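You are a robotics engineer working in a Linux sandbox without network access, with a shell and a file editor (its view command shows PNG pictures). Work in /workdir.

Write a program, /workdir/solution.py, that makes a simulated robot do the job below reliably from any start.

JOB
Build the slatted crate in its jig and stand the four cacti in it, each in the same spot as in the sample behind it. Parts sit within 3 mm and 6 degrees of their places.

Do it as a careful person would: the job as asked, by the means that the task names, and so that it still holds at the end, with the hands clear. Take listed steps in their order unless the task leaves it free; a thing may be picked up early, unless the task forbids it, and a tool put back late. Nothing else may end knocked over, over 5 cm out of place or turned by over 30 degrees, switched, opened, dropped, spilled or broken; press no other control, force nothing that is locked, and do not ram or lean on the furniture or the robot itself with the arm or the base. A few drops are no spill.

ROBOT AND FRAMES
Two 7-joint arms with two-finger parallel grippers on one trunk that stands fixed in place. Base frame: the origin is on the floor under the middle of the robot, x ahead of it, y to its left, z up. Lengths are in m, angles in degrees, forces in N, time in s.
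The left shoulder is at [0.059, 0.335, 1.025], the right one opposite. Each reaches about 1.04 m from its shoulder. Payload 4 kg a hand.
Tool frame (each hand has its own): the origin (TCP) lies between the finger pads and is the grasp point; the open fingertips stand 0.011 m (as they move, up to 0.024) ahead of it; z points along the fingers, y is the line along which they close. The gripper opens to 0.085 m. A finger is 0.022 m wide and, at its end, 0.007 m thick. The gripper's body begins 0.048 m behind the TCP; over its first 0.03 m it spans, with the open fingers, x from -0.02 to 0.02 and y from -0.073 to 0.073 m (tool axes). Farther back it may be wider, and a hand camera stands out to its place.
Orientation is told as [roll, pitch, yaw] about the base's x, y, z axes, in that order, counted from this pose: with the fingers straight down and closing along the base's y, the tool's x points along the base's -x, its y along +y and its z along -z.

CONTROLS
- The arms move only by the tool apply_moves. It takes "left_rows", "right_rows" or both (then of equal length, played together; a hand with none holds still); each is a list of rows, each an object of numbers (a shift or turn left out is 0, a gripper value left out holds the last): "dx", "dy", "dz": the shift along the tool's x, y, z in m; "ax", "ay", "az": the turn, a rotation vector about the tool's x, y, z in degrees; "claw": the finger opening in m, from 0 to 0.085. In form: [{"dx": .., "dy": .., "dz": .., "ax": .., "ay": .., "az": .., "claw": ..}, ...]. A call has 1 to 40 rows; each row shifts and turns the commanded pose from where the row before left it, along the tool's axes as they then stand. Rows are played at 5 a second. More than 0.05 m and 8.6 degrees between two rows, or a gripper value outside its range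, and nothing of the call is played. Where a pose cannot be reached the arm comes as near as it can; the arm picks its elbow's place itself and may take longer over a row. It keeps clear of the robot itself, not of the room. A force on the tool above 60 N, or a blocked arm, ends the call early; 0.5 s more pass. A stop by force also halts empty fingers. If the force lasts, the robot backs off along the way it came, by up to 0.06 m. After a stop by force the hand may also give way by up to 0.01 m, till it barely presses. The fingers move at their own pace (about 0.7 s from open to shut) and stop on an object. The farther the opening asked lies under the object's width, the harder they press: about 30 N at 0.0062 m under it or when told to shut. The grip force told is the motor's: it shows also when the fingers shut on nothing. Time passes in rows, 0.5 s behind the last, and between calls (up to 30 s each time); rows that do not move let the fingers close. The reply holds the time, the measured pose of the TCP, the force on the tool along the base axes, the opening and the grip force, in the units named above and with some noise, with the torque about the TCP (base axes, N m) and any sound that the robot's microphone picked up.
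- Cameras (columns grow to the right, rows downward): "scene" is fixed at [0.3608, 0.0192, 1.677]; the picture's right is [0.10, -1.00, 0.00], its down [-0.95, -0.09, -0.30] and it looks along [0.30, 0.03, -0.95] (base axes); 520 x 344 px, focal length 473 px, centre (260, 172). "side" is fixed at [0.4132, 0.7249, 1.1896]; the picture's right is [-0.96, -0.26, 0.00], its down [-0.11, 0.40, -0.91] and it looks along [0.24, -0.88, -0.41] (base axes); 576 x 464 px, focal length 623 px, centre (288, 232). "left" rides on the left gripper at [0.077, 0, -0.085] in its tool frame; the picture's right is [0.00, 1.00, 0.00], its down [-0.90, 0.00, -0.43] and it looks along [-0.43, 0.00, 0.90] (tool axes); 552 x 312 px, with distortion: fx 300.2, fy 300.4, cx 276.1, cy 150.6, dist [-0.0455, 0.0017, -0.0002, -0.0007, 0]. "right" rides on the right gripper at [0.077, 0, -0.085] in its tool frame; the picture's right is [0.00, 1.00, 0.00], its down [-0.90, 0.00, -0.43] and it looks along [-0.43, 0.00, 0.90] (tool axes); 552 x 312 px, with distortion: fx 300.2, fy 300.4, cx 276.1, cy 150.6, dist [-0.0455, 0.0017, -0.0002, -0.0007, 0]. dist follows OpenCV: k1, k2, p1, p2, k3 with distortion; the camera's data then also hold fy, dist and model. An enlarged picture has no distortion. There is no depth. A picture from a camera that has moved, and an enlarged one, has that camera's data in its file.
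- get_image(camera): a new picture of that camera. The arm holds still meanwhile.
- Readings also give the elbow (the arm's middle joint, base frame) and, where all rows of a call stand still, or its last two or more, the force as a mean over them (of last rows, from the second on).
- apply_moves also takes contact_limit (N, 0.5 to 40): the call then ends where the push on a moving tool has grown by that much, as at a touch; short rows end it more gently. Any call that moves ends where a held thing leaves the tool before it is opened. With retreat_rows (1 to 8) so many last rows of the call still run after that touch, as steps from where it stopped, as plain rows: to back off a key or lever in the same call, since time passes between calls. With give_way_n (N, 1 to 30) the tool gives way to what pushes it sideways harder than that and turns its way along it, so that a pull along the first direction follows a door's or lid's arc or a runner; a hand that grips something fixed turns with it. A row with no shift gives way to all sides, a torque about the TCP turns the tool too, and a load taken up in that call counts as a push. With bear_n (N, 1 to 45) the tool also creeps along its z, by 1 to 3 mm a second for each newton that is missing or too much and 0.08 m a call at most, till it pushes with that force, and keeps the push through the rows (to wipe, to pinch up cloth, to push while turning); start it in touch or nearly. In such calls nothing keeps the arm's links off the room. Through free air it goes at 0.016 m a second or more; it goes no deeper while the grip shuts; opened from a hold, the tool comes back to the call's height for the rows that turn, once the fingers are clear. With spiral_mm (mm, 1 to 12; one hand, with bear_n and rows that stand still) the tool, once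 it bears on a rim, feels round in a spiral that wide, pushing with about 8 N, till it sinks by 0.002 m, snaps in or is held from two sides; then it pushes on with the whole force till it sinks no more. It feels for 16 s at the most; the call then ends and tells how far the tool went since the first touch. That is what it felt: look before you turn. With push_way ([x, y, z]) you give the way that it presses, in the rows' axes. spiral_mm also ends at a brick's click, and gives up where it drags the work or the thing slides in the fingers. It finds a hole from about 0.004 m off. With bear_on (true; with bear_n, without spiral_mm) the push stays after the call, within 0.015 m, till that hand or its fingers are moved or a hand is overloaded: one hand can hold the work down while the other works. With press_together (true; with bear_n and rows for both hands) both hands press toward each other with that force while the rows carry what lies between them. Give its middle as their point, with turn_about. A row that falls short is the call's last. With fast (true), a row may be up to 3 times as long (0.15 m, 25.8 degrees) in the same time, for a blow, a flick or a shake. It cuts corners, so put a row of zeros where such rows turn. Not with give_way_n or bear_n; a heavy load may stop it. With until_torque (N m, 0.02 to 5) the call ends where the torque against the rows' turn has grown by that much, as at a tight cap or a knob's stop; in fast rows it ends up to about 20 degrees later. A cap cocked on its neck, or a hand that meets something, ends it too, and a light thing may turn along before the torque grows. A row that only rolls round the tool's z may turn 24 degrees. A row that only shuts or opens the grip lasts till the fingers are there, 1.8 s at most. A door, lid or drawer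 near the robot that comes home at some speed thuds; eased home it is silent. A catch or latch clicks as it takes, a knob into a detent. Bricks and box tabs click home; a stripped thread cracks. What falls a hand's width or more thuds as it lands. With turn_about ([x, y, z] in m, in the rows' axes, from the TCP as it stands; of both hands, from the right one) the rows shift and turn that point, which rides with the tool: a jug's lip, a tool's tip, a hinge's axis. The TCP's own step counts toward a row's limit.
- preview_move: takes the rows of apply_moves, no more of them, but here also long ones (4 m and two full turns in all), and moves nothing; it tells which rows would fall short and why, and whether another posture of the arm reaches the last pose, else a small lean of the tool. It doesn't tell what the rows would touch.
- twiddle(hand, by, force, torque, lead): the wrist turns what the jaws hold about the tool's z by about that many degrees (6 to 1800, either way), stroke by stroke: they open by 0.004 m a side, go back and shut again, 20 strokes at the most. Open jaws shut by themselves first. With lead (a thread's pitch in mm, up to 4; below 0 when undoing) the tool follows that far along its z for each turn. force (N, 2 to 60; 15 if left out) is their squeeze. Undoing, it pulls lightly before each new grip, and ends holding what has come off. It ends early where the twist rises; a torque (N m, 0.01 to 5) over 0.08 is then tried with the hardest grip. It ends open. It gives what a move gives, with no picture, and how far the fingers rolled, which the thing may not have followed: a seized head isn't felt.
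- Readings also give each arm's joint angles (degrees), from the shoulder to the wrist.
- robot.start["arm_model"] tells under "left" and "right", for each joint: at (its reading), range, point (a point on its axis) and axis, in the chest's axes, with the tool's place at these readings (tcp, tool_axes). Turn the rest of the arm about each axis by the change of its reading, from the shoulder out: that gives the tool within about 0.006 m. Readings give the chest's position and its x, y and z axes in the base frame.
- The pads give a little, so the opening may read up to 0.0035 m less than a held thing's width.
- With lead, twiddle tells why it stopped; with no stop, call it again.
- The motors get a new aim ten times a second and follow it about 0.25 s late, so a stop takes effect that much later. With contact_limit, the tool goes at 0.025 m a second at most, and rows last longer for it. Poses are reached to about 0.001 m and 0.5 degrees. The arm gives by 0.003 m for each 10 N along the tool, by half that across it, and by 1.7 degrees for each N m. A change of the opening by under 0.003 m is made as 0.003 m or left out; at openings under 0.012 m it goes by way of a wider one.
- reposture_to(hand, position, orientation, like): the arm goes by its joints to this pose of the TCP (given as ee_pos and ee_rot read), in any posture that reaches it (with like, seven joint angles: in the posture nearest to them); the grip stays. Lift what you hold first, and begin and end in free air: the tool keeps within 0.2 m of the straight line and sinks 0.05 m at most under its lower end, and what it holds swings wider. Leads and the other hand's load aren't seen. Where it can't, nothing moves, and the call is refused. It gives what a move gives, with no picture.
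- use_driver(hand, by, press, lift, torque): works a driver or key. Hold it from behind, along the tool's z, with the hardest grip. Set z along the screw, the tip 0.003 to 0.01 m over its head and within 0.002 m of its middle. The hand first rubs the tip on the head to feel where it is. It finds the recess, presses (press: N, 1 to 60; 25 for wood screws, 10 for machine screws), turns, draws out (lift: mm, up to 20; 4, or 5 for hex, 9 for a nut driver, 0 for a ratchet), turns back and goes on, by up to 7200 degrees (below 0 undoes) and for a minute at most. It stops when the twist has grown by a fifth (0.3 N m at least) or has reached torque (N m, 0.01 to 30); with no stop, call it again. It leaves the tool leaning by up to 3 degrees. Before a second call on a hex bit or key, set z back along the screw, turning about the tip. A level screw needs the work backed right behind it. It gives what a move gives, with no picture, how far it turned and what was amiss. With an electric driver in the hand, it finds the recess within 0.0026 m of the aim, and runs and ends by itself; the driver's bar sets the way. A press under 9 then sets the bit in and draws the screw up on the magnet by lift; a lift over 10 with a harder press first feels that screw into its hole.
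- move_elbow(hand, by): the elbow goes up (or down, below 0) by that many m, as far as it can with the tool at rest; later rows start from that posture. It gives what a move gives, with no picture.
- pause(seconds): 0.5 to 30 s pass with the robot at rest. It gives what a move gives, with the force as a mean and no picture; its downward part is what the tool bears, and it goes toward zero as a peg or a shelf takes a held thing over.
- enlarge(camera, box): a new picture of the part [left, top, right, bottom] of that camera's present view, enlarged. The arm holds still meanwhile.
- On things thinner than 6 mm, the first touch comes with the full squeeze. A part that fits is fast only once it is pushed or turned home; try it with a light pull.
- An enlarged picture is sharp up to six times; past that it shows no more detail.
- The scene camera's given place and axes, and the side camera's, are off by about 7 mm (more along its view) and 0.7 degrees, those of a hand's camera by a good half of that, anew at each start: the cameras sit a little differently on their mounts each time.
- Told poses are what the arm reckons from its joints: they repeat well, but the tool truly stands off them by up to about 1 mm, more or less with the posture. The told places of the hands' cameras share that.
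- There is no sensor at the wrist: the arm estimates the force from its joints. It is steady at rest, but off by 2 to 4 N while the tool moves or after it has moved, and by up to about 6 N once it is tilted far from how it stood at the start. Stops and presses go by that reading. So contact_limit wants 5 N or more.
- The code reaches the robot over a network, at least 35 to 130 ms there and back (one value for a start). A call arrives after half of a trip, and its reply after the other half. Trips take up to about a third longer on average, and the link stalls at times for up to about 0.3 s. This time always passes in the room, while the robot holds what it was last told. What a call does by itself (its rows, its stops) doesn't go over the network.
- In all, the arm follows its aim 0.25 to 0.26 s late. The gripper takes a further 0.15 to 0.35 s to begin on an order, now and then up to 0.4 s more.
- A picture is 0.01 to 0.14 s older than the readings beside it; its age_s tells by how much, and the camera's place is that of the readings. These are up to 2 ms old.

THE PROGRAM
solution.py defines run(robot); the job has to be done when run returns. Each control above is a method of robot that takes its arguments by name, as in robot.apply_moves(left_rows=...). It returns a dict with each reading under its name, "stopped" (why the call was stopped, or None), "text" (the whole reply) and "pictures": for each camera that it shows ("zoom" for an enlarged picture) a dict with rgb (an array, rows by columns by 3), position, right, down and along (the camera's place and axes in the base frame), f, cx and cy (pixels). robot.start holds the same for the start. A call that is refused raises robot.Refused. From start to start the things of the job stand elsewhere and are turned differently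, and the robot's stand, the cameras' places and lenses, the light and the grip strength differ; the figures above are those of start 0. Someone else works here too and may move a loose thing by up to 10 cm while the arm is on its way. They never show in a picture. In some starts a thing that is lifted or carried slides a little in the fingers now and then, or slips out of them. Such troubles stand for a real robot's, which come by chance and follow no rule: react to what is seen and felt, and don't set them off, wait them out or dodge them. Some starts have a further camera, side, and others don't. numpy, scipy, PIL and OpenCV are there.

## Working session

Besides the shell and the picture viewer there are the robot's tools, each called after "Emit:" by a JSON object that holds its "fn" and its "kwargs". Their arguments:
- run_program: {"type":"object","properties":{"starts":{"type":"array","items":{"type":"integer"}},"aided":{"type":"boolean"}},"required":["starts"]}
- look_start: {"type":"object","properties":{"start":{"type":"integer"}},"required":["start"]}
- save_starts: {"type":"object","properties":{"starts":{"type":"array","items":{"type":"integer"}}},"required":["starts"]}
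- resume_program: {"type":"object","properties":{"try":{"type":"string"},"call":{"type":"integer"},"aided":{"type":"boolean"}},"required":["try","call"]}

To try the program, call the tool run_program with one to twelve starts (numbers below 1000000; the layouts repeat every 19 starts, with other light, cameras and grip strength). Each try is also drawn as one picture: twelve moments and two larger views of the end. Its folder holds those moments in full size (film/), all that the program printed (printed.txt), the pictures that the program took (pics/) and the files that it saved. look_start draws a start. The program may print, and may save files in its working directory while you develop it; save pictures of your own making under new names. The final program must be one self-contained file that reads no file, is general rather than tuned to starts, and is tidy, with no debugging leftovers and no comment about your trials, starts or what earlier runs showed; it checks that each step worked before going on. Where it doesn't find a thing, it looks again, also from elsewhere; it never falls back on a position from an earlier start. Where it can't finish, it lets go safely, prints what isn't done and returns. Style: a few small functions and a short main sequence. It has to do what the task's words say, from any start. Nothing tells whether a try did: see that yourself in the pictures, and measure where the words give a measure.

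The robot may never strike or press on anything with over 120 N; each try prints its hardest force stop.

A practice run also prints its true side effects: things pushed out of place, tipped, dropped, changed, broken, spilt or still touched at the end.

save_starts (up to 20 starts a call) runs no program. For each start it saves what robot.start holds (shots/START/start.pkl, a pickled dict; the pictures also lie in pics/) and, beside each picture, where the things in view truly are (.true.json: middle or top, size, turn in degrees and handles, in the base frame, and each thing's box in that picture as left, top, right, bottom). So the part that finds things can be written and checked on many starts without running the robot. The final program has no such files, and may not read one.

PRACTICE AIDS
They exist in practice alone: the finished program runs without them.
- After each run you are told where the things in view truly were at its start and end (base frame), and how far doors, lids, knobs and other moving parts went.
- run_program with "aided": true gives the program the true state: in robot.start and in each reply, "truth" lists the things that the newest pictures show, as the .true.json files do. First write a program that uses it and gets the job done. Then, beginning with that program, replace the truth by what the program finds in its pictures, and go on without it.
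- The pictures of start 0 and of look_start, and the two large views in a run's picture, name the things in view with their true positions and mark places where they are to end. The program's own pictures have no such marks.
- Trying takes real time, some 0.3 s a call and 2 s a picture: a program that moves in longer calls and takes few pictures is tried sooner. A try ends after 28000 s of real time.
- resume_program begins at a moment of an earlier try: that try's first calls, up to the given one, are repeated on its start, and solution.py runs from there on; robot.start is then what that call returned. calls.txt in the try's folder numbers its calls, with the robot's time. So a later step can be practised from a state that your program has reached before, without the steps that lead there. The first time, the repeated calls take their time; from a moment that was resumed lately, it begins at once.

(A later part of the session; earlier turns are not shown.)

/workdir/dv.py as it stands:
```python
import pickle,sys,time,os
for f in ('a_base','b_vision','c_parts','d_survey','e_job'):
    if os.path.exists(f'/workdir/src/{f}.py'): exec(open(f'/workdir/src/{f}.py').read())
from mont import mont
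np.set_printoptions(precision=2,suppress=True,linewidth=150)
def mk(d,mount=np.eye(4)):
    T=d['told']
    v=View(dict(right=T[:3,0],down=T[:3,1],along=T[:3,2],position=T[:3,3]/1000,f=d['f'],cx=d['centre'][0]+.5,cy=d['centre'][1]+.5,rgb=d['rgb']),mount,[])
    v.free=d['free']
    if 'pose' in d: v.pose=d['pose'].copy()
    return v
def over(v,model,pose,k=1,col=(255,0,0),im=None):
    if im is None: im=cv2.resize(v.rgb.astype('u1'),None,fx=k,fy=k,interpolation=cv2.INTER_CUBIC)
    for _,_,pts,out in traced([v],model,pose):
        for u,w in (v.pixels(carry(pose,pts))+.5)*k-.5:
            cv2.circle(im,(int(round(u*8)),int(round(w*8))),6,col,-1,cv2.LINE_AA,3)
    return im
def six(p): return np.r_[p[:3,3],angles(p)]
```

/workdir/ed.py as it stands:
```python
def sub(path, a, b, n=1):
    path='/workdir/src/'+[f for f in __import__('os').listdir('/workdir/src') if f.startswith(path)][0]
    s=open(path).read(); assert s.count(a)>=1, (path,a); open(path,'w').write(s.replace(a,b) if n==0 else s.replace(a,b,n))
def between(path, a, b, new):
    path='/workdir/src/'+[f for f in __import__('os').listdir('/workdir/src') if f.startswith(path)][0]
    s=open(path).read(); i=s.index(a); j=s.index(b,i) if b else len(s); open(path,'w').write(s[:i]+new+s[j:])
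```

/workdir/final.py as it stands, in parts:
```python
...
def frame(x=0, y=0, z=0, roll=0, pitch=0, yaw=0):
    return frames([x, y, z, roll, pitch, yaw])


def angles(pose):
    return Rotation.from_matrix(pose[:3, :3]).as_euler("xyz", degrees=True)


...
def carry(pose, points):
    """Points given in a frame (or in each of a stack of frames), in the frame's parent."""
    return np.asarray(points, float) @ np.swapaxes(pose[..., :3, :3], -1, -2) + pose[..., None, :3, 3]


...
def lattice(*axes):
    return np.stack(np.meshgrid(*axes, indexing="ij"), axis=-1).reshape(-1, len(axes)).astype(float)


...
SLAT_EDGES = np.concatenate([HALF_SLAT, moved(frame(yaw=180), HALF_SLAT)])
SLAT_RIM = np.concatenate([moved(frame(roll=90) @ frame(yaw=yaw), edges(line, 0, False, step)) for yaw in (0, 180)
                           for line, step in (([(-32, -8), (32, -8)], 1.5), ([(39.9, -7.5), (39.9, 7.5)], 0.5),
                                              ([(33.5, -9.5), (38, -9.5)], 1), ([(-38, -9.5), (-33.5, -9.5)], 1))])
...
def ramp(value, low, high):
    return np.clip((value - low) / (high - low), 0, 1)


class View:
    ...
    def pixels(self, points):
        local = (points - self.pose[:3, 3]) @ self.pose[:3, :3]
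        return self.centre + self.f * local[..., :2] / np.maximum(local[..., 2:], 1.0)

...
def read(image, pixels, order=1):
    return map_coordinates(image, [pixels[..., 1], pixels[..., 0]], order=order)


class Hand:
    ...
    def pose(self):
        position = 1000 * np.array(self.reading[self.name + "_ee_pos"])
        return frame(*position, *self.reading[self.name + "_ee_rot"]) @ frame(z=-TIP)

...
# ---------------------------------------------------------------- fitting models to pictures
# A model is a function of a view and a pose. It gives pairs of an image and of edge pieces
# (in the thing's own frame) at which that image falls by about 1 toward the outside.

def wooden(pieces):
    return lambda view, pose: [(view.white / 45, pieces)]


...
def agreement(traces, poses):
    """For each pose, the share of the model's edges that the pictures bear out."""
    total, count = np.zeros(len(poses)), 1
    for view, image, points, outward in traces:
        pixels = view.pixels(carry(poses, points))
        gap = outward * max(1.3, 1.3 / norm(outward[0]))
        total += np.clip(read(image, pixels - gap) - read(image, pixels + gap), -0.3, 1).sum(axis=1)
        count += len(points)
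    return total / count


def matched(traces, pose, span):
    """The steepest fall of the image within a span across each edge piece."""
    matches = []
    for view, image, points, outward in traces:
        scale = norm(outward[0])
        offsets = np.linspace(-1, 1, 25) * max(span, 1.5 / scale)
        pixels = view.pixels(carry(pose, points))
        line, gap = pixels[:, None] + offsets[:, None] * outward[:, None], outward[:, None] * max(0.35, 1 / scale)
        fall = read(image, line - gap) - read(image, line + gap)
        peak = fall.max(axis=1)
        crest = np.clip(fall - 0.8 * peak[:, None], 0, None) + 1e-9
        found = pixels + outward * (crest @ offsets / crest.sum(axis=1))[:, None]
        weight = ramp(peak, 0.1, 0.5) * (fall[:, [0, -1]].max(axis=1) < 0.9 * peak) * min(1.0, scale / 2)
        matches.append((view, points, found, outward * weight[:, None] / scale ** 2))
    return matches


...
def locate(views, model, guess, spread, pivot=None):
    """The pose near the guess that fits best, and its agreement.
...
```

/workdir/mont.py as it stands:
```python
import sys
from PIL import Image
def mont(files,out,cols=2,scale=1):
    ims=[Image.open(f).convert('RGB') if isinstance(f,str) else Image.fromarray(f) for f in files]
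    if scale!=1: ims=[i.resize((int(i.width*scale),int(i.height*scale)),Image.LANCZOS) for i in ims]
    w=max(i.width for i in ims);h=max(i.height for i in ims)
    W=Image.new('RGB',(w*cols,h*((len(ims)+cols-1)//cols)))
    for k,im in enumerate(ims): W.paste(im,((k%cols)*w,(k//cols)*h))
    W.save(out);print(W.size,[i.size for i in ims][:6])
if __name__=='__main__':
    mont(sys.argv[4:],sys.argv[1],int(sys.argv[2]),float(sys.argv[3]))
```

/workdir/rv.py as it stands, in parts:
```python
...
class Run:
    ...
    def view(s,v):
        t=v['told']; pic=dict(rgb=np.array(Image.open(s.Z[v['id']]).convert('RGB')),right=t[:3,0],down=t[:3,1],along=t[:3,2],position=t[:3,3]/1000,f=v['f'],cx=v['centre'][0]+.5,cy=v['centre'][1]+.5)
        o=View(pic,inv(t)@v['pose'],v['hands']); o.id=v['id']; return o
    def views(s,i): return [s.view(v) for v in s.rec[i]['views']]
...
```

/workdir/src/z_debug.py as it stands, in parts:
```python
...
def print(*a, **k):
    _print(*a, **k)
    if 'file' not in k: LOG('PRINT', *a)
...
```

View /workdir/v/a.png

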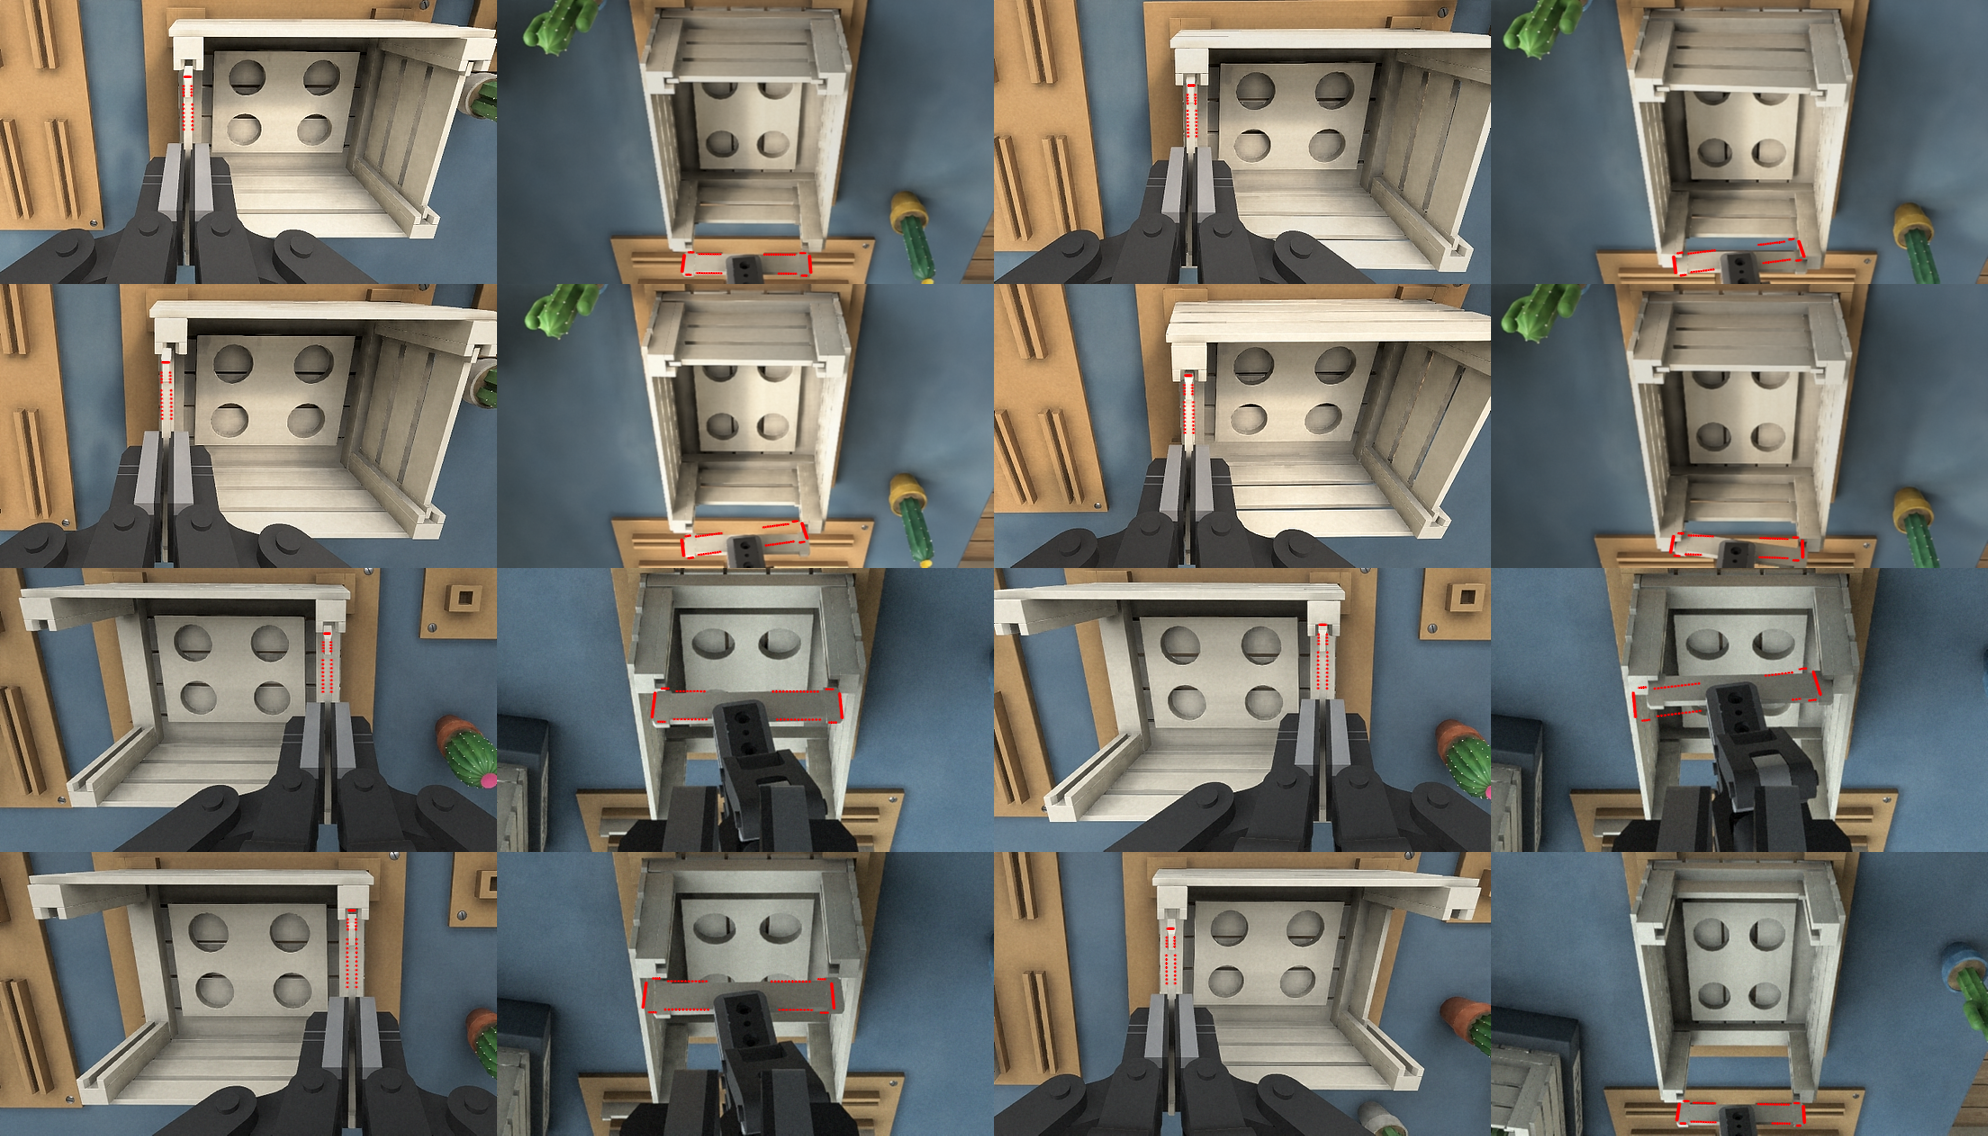

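```bash
cd /workdir; python3 - <<'E'
from ed import *
sub('b','''# A model is a function of a view and a pose. It gives pairs of an image and of edge pieces
# (in the thing's own frame) at which that image falls by about 1 toward the outside.
''','''# A model is a function of a view and a pose. It gives pairs of an image and of edge pieces (in the thing's
# own frame) at which that image falls by about 1 toward the outside, or, if in colour, changes by that much.

def fall(image, pixels, gap):
    """How far an image falls from one side of some pixels to the other."""
    if image.ndim == 3:
        return norm([fall(channel, pixels, gap) for channel in image], axis=0)
    return read(image, pixels - gap) - read(image, pixels + gap)

''')
sub('b','''        total += np.clip(read(image, pixels - gap) - read(image, pixels + gap), -0.3, 1).sum(axis=1)''','''        total += np.clip(fall(image, pixels, gap), -0.3, 1).sum(axis=1)''')
sub('b','''        line, gap = pixels[:, None] + offsets[:, None] * outward[:, None], outward[:, None] * max(0.35, 1 / scale)
        fall = read(image, line - gap) - read(image, line + gap)
        peak = fall.max(axis=1)
        crest = np.clip(fall - 0.8 * peak[:, None], 0, None) + 1e-9
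''','''        line = pixels[:, None] + offsets[:, None] * outward[:, None]
        falls = fall(image, line, outward[:, None] * max(0.35, 1 / scale))
        peak = falls.max(axis=1)
        crest = np.clip(falls - 0.8 * peak[:, None], 0, None) + 1e-9
''')
sub('b','(fall[:, [0, -1]].max(axis=1)','(falls[:, [0, -1]].max(axis=1)')
E
cat > t29.py <<'E'
from rv import *
import time,pickle,os
from mont import mont
def free_outline(k):
    def m(view,pose):
        eye=carry(inv(pose),[view.pose[:3,3]])[0]
        if abs(eye[1])<20: return wooden(SLAT_EDGES)(view,pose)
        face=np.sign(eye[1]); rim=SLAT_RIM+[0,1.4*face,0]
        return [(np.ascontiguousarray(np.moveaxis(view.shades,2,0))*k,rim)]
    return m
V={'colour':slat_outline,'free3':free_outline(3),'free5':free_outline(5)}
cases=[]
for n in ['019:14','019:3','019:8']:
    r=Run(n)
    for i,R in enumerate(r.rec):
        if R['name']=='end slat' and len(R['views'])==2 and R['spread'][0]==8:
            T=[x for x in R['truth'] if 'end slat' in x['name']]; x=max(T,key=lambda x:x['centre'][2])
            cases.append((n,i,r,R,x))
print(len(cases))
rng=np.random.default_rng(1); res={k:[] for k in V}
for n,i,r,R,x in cases:
    vs=r.views(i); c=1000*np.array(x['centre']); line='%s %d t%d z%d'%(n,i,x['tilt'],c[2])
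    d=frame(rng.uniform(-2,2),0,rng.uniform(-3,3),0,rng.uniform(-6,6),0); g=R['pivot']@d@inv(R['pivot'])@R['guess']
    bad=False
    for k,m in V.items():
        p,s=locate(vs,m,g,(8,.9,8,.2,16,.2),R['pivot']); e=np.r_[p[:3,3]-c,abs(angles(p)[1])-x['tilt'],s]; res[k].append(e)
        line+=' | %s %.2f'%(np.round(e[[0,2,3]],1),s); bad|=np.abs(e[[0,2,3]]).max()>2.5
    if bad: print(line)
for k,e in res.items():
    e=np.array(e); print(k,'median',np.round(np.median(e,0),2),'rms',np.round(np.sqrt((e**2).mean(0)),2),'bad',(np.abs(e[:,[0,2,3]]).max(1)>2.5).sum())
E
python3 t29.py
```

```text
55
019:14 26 t1 z807 | [-0.4  2.3 -0.2] 0.55 | [0.5 2.9 1.4] 0.75 | [0.4 2.9 1.5] 0.82
019:14 35 t0 z823 | [0.1 2.5 0. ] 0.73 | [0.1 2.5 0.4] 0.83 | [0.1 2.5 0.4] 0.89
019:14 38 t0 z807 | [1.8 0.7 0.7] 0.58 | [1.3 0.5 0.5] 0.71 | [3.1 0.9 4.1] 0.81
019:14 62 t0 z823 | [-0.2  4.7  1.4] 0.77 | [-0.2  2.5  0.8] 0.87 | [-0.2  2.5  0.8] 0.93
019:14 65 t3 z819 | [-0.4  2.4 -0.7] 0.65 | [-0.   2.8 -0.5] 0.82 | [-0.   2.7 -0.5] 0.88
019:14 68 t1 z821 | [0.4 5.7 0.9] 0.74 | [0.4 2.5 0.4] 0.85 | [0.4 2.5 0.4] 0.93
019:14 95 t0 z824 | [-0.5  4.3  1. ] 0.72 | [-0.5  1.9  0.7] 0.83 | [-0.5  1.9  0.6] 0.92
019:14 98 t1 z821 | [-0.6  1.5 -0.3] 0.75 | [-0.4  3.   0.7] 0.86 | [-0.4  1.4  0.6] 0.91
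019:14 101 t1 z807 | [ 3.5 -2.4 10.8] 0.50 | [3.  1.4 3.1] 0.77 | [3.  1.7 2.9] 0.85
019:14 104 t1 z821 | [ 1.3 -2.9 13.3] 0.55 | [-0.6  3.7 -0. ] 0.87 | [-0.6  3.7 -0. ] 0.92
019:14 113 t3 z820 | [0.2 2.2 0.6] 0.75 | [ 0.5  4.4 -0.6] 0.86 | [ 0.5  4.4 -0.7] 0.92
019:14 116 t0 z807 | [0.8 1.2 0.3] 0.61 | [2.2 1.8 1.7] 0.68 | [-0.8  2.1  5.3] 0.79
019:3 104 t0 z823 | [0.5 1.2 1. ] 0.64 | [ 8.  -5.3 15.8] 0.64 | [ 8.  -5.4 15.9] 0.69
019:3 110 t2 z823 | [1.8 2.1 0.9] 0.64 | [-0.5 -5.8 16.1] 0.73 | [-0.4 -5.6 15.4] 0.78
019:3 164 t0 z824 | [ 0.7 -0.1  0.9] 0.65 | [ 8.1 -7.  15.2] 0.71 | [ 7.8 -6.1 14. ] 0.72
019:3 176 t0 z822 | [0.5 1.2 1.4] 0.83 | [-0.7 -6.6 16.7] 0.85 | [-0.7 -6.6 16.6] 0.90
019:8 23 t1 z820 | [ 0.4  0.1 -0.6] 0.63 | [-1.  -6.  16.7] 0.65 | [-0.9 -6.  16.6] 0.69
019:8 32 t1 z824 | [ 0.4 -0.1 -0.8] 0.55 | [ 9.4 -5.3 18.5] 0.62 | [ 0.3  0.1 -1. ] 0.70
019:8 38 t1 z823 | [-0.   0.3 -0.7] 0.57 | [-0.7 -7.4 13.3] 0.57 | [-0.8 -7.6 13.6] 0.63
019:8 41 t2 z808 | [ 5.9  5.4 12.5] 0.45 | [-0.2  1.5  2.4] 0.71 | [-0.2  1.5  2.4] 0.76
019:8 62 t0 z823 | [ 0.2 -0.1  1.9] 0.69 | [-0.7 -7.3 17.4] 0.71 | [ 0.1 -0.2  1.6] 0.84
019:8 75 t0 z823 | [-0.8  0.7  1.8] 0.75 | [-1.8 -5.8 17.8] 0.84 | [-1.8 -5.8 17.8] 0.93
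019:8 78 t1 z807 | [-0.7  0.4 -0.9] 0.62 | [-0.7  0.8 -0.2] 0.76 | [1.4 0.7 5.3] 0.86
019:8 100 t0 z822 | [-0.6  1.8  3.1] 0.82 | [-0.4  1.9  0.3] 0.83 | [-0.4  1.9  0.4] 0.92
colour median [ 0.16 -0.63  0.81  0.6   0.66] rms [1.16 0.98 1.85 3.07 0.67] bad 8
free3 median [-0.08 -0.59  1.12  0.57  0.8 ] rms [2.13 0.97 3.02 6.72 0.79] bad 17
free5 median [-0.   -0.58  0.89  0.51  0.86] rms [1.74 0.96 2.68 5.81 0.84] bad 16
```

```bash
cd /workdir; python3 - <<'E'
s=open('t29.py').read()
i=s.index("V={"); j=s.index("cases=[]")
s=s[:i]+'''def col(top,lo=0.08,hi=0.45,xs=np.arange(16,34,2),mix=0):
    def m(view,pose):
        eye=carry(inv(pose),[view.pose[:3,3]])[0]
        if abs(eye[1])<20: return wooden(SLAT_EDGES)(view,pose)
        face,halves=int(np.sign(eye[1])),[]
        rim=SLAT_RIM[:,::-face]+[0,1.4*face,0]
        up=rim[:,0,2]>7.9
        if top is None: rim=rim[~up]
        else: rim=rim.copy(); rim[up,:,1]=top*face
        for half in (-1,1):
            probes=view.pixels(carry(pose,lattice(half*xs,[1.5*face],np.arange(-6,3))))
            shade=[np.median(read(view.shades[...,c],probes)) for c in range(3)]
            halves.append((-1.5*ramp(norm(view.shades-shade,axis=2),lo,hi),rim[half*rim[:,0,0]>0]))
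        if mix: halves.append((np.ascontiguousarray(np.moveaxis(view.shades,2,0))*4,rim))
        return halves
    return m
V={'colour':col(1.4),'notop':col(None),'back':col(-1.4),'mid':col(0),'midmix':col(0,mix=1)}
def multi(vs,m,g,pv):
    F=[locate(vs,m,pv@frame(pitch=a)@inv(pv)@g,(6,.9,8,.2,7,.2),pv) for a in (0,-10,10)]
    return max(F,key=lambda f:f[1])
'''+s[j:]
s=s.replace("p,s=locate(vs,m,g,(8,.9,8,.2,16,.2),R['pivot'])","p,s=multi(vs,m,g,R['pivot'])")
open('t29.py','w').write(s)
E
time python3 t29.py | cut -c1-200
```

```text
55
019:14 23 t0 z823 | [0.2 2.  0.3] 0.71 | [0.2 2.1 0.3] 0.71 | [0.1 0.6 5.3] 0.69 | [0.2 2.2 0.2] 0.65 | [0.  2.2 0.1] 0.77
019:14 26 t1 z807 | [-0.4  2.3 -0.2] 0.55 | [-0.1  2.3 -0.4] 0.55 | [-0.2  2.3 -0.4] 0.49 | [ 0.7  2.8 -0.1] 0.48 | [-0.3  2.4 -0.1] 0.63
019:14 35 t0 z823 | [0.1 2.5 0. ] 0.74 | [0.1 2.6 0.4] 0.78 | [-0.   2.4  1.2] 0.80 | [0.1 2.8 0.1] 0.77 | [0.1 2.7 0. ] 0.85
019:14 47 t0 z823 | [0.4 1.5 1.4] 0.79 | [0.4 1.6 1.1] 0.82 | [ 0.3 -0.1  5.2] 0.77 | [0.4 0.7 4. ] 0.74 | [0.3 0.6 3.8] 0.83
019:14 50 t1 z822 | [ 0.4  1.2 -0.7] 0.73 | [ 0.4  1.3 -0.4] 0.73 | [ 0.5 -0.4  3.8] 0.70 | [0.4 1.4 0.2] 0.67 | [0.2 1.5 0.5] 0.78
019:14 53 t1 z807 | [-0.7  1.   0.6] 0.61 | [-0.7  1.2 -0.1] 0.55 | [ 0.8  1.1 -0.8] 0.53 | [-0.7  0.6  3.4] 0.57 | [-0.4  0.8  0.2] 0.69
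019:14 62 t0 z823 | [-0.3  3.7  2.9] 0.79 | [-0.3  2.7  0.7] 0.82 | [-0.4  2.4  1.3] 0.84 | [-0.3  3.4  1.6] 0.82 | [-0.3  2.8  0.5] 0.87
019:14 65 t3 z819 | [-0.5  3.6  1.8] 0.66 | [-0.5  2.7 -0.4] 0.71 | [-0.5  2.5 -0.8] 0.73 | [-0.5  3.1  0. ] 0.72 | [-0.1  2.9 -0.1] 0.82
019:14 68 t1 z821 | [ 0.3  1.8 -0.4] 0.71 | [0.3 2.4 0.8] 0.80 | [0.3 2.1 0.2] 0.81 | [ 0.4  3.3 -0.4] 0.79 | [0.4 2.9 0.4] 0.88
019:14 80 t0 z823 | [0.  1.9 1.4] 0.76 | [0.  2.1 0.8] 0.75 | [-0.2 -0.4  3.8] 0.70 | [0.  1.8 1.6] 0.73 | [-0.1  2.2  0.2] 0.77
019:14 83 t1 z821 | [ 0.1  1.7 -0.6] 0.73 | [0.1 1.4 0.2] 0.72 | [0.  0.1 3. ] 0.66 | [0.1 0.7 1.6] 0.66 | [ 0.1  1.5 -1. ] 0.78
019:14 86 t1 z808 | [0.3 0.4 0.6] 0.64 | [-0.1  4.2  7.3] 0.60 | [ 1.   0.7 -0.9] 0.53 | [1.2 1.3 0. ] 0.54 | [-0.2  1.1  0.3] 0.65
019:14 95 t0 z824 | [-0.7  2.1  3.6] 0.78 | [-0.6  2.1  0.6] 0.82 | [-0.6  1.9  0.8] 0.83 | [-0.6  2.8  1.2] 0.81 | [-0.5  2.2  0.1] 0.88
019:14 107 t10 z811 | [-0.6 -2.  -5.1] 0.44 | [ 1.4 -1.2 -7.2] 0.49 | [ 4.5 -4.2 -3.2] 0.43 | [ 4.5 -4.  -3.4] 0.41 | [ 1.  -1.3 -6.4] 0.55
019:14 113 t3 z820 | [ 0.2  3.8 -2.9] 0.75 | [ 0.2  2.7 -0.1] 0.86 | [ 0.2  2.7 -0.4] 0.84 | [0.3 2.8 0.6] 0.77 | [0.4 3.  0.1] 0.87
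019:3 104 t0 z823 | [0.5 1.2 1.1] 0.64 | [0.5 2.  0.2] 0.59 | [ 0.5 -0.3  3.6] 0.58 | [0.5 0.9 1.5] 0.57 | [0.3 1.2 1.3] 0.66
019:3 107 t2 z816 | [1.5 1.4 1.4] 0.74 | [1.5 1.6 0.9] 0.70 | [ 1.4 -0.4  4.9] 0.73 | [1.5 0.3 3.7] 0.72 | [1.4 0.1 3.1] 0.78
019:3 110 t2 z823 | [1.8 1.7 1.6] 0.64 | [1.8 2.5 0.1] 0.61 | [1.6 0.3 4.1] 0.63 | [1.7 1.  2.8] 0.60 | [1.6 1.1 2.6] 0.68
019:3 113 t0 z816 | [0.7 0.8 1.6] 0.67 | [0.7 1.2 0.6] 0.62 | [ 0.6 -0.6  4.4] 0.66 | [0.6 0.1 3.2] 0.63 | [0.5 0.  2.9] 0.70
019:3 116 t0 z822 | [0.9 0.4 1.6] 0.63 | [0.9 1.2 0.1] 0.60 | [ 0.7 -1.1  3.9] 0.63 | [ 0.8 -0.3  2.8] 0.58 | [ 0.7 -0.3  2.7] 0.63
019:3 119 t1 z808 | [ 5.7  5.8 11. ] 0.66 | [ 5.7  5.8 11. ] 0.74 | [ 5.7  5.8 11. ] 0.66 | [ 5.7  5.8 11. ] 0.66 | [ 5.7  5.8 11. ] 0.69
019:3 140 t0 z823 | [0.3 0.5 0.4] 0.71 | [ 0.2 -1.4  6.1] 0.71 | [ 0.  -1.3  5.5] 0.68 | [ 0.2 -0.6  3.8] 0.63 | [ 0.1 -0.8  2.9] 0.71
019:3 143 t1 z809 | [ 0. -0.  1.] 0.69 | [6.2 4.  8.9] 0.73 | [6.2 3.9 9. ] 0.65 | [6.2 4.  8.9] 0.65 | [ 0.2  0.3 -0.9] 0.73
019:3 152 t0 z822 | [0.1 1.5 1.4] 0.86 | [0.2 1.9 0. ] 0.86 | [0.2 1.8 0.1] 0.79 | [-0.1  0.6  3.5] 0.76 | [0.2 1.8 0.2] 0.87
019:3 155 t1 z808 | [-0.3  0.2  0.6] 0.64 | [0.4 4.7 6.5] 0.58 | [-0.   0.9  0.1] 0.55 | [-0.4 -0.5  2.1] 0.57 | [-0.4 -0.2  0.7] 0.73
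019:3 164 t0 z824 | [ 0.7 -0.   0.9] 0.66 | [0.7 0.2 0.7] 0.66 | [ 0.6 -2.1  4.1] 0.61 | [0.7 0.5 0.1] 0.60 | [0.5 0.  0.8] 0.67
019:3 167 t0 z809 | [6.  4.3 8.6] 0.66 | [6.  4.3 8.6] 0.73 | [6.  4.3 8.7] 0.66 | [6.  4.3 8.6] 0.66 | [0.4 0.9 0.6] 0.73
019:3 179 t0 z807 | [ 0.1 -0.7  1.1] 0.61 | [ 0.2 -0.5  0.4] 0.57 | [ 0.3 -0.4  0.3] 0.49 | [ 0.1 -1.7  3.6] 0.52 | [ 0.2 -1.7  3.2] 0.68
019:8 26 t2 z823 | [-0.1 -0.2 -1.4] 0.62 | [ 3.3  0.7 -0. ] 0.57 | [-0.2 -2.  -0.9] 0.50 | [-0.2 -0.3 -1.6] 0.53 | [-0.4 -0.8 -1.5] 0.60
019:8 29 t1 z810 | [-0.2 -0.4 -0.4] 0.56 | [5.6 2.7 8.7] 0.54 | [ 5.6  4.  12.3] 0.55 | [-0.5 -1.5  1. ] 0.52 | [-0.3 -1.  -0.9] 0.68
019:8 32 t1 z824 | [ 0.4 -0.  -0.9] 0.56 | [3.8 0.7 0.8] 0.50 | [3.8 0.6 0.8] 0.41 | [ 0.3 -0.1 -0.5] 0.49 | [ 0.3 -0.  -0.9] 0.61
019:8 38 t1 z823 | [-0.   0.3 -0.7] 0.57 | [-0.2 -2.6  3.5] 0.45 | [-0.1 -1.4  0.8] 0.50 | [-0.1 -0.8 -0.8] 0.50 | [-0.2 -0.4 -0.1] 0.60
019:8 41 t2 z808 | [-0.3  0.4 -1.8] 0.58 | [ 5.8  6.2 11.8] 0.51 | [-0.6 -0.2 -0.8] 0.51 | [-0.6 -0.7 -1.5] 0.53 | [-0.4  0.1 -1.7] 0.68
019:8 53 t1 z808 | [ 0.2  0.5 -0.4] 0.51 | [-2.7 -1.7  7.7] 0.56 | [-2.7 -1.7  7.7] 0.50 | [-2.7 -1.8  7.6] 0.50 | [-0.4  0.  -0.2] 0.66
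019:8 62 t0 z823 | [ 0.2 -0.1  1.9] 0.69 | [0.2 0.2 1.6] 0.66 | [ 0.1 -1.1  5.3] 0.65 | [ 0.2 -0.   2.1] 0.63 | [ 0.2 -0.2  1.6] 0.71
019:8 75 t0 z823 | [-0.9  0.3  0.4] 0.82 | [-0.9  1.7  0.2] 0.79 | [-0.9  1.7  0.4] 0.72 | [-0.9 -0.9  0.9] 0.72 | [-0.9  0.2  2.8] 0.81
019:8 88 t0 z823 | [-0.4  0.6  0.5] 0.70 | [-0.4  0.8  0.2] 0.68 | [-0.4 -1.3  3.1] 0.68 | [-0.4 -0.1  3.1] 0.68 | [-0.5 -0.2  2.6] 0.76
019:8 91 t0 z808 | [0.1 0.6 0.9] 0.68 | [-0.   0.3  1.9] 0.63 | [-0.2 -0.9  4.9] 0.61 | [-0.1  0.1  2.3] 0.64 | [-0.1  0.1  1.9] 0.76
019:8 100 t0 z822 | [-0.6  1.8  3.1] 0.81 | [-0.5  1.9  0.1] 0.85 | [-0.5  1.8  0.3] 0.78 | [-0.6  1.1  2.3] 0.78 | [-0.5  2.   0.1] 0.86
colour median [ 0.15 -0.54  0.77  0.52  0.67] rms [1.31 1.   1.71 2.4  0.68] bad 9
notop median [ 0.27 -0.62  1.39  0.28  0.67] rms [2.05 1.   2.26 3.73 0.69] bad 18
back median [ 0.2  -0.62  0.61  0.76  0.65] rms [1.95 1.   1.9  3.84 0.66] bad 24
mid median [ 0.2  -0.64  0.7   0.96  0.65] rms [1.73 1.01 1.92 3.07 0.65] bad 22
midmix median [ 0.1  -0.63  0.83  0.15  0.72] rms [1.01 1.02 1.63 2.21 0.74] bad 16
real	1m18.923s
user	1m18.903s
sys	0m0.198s
```

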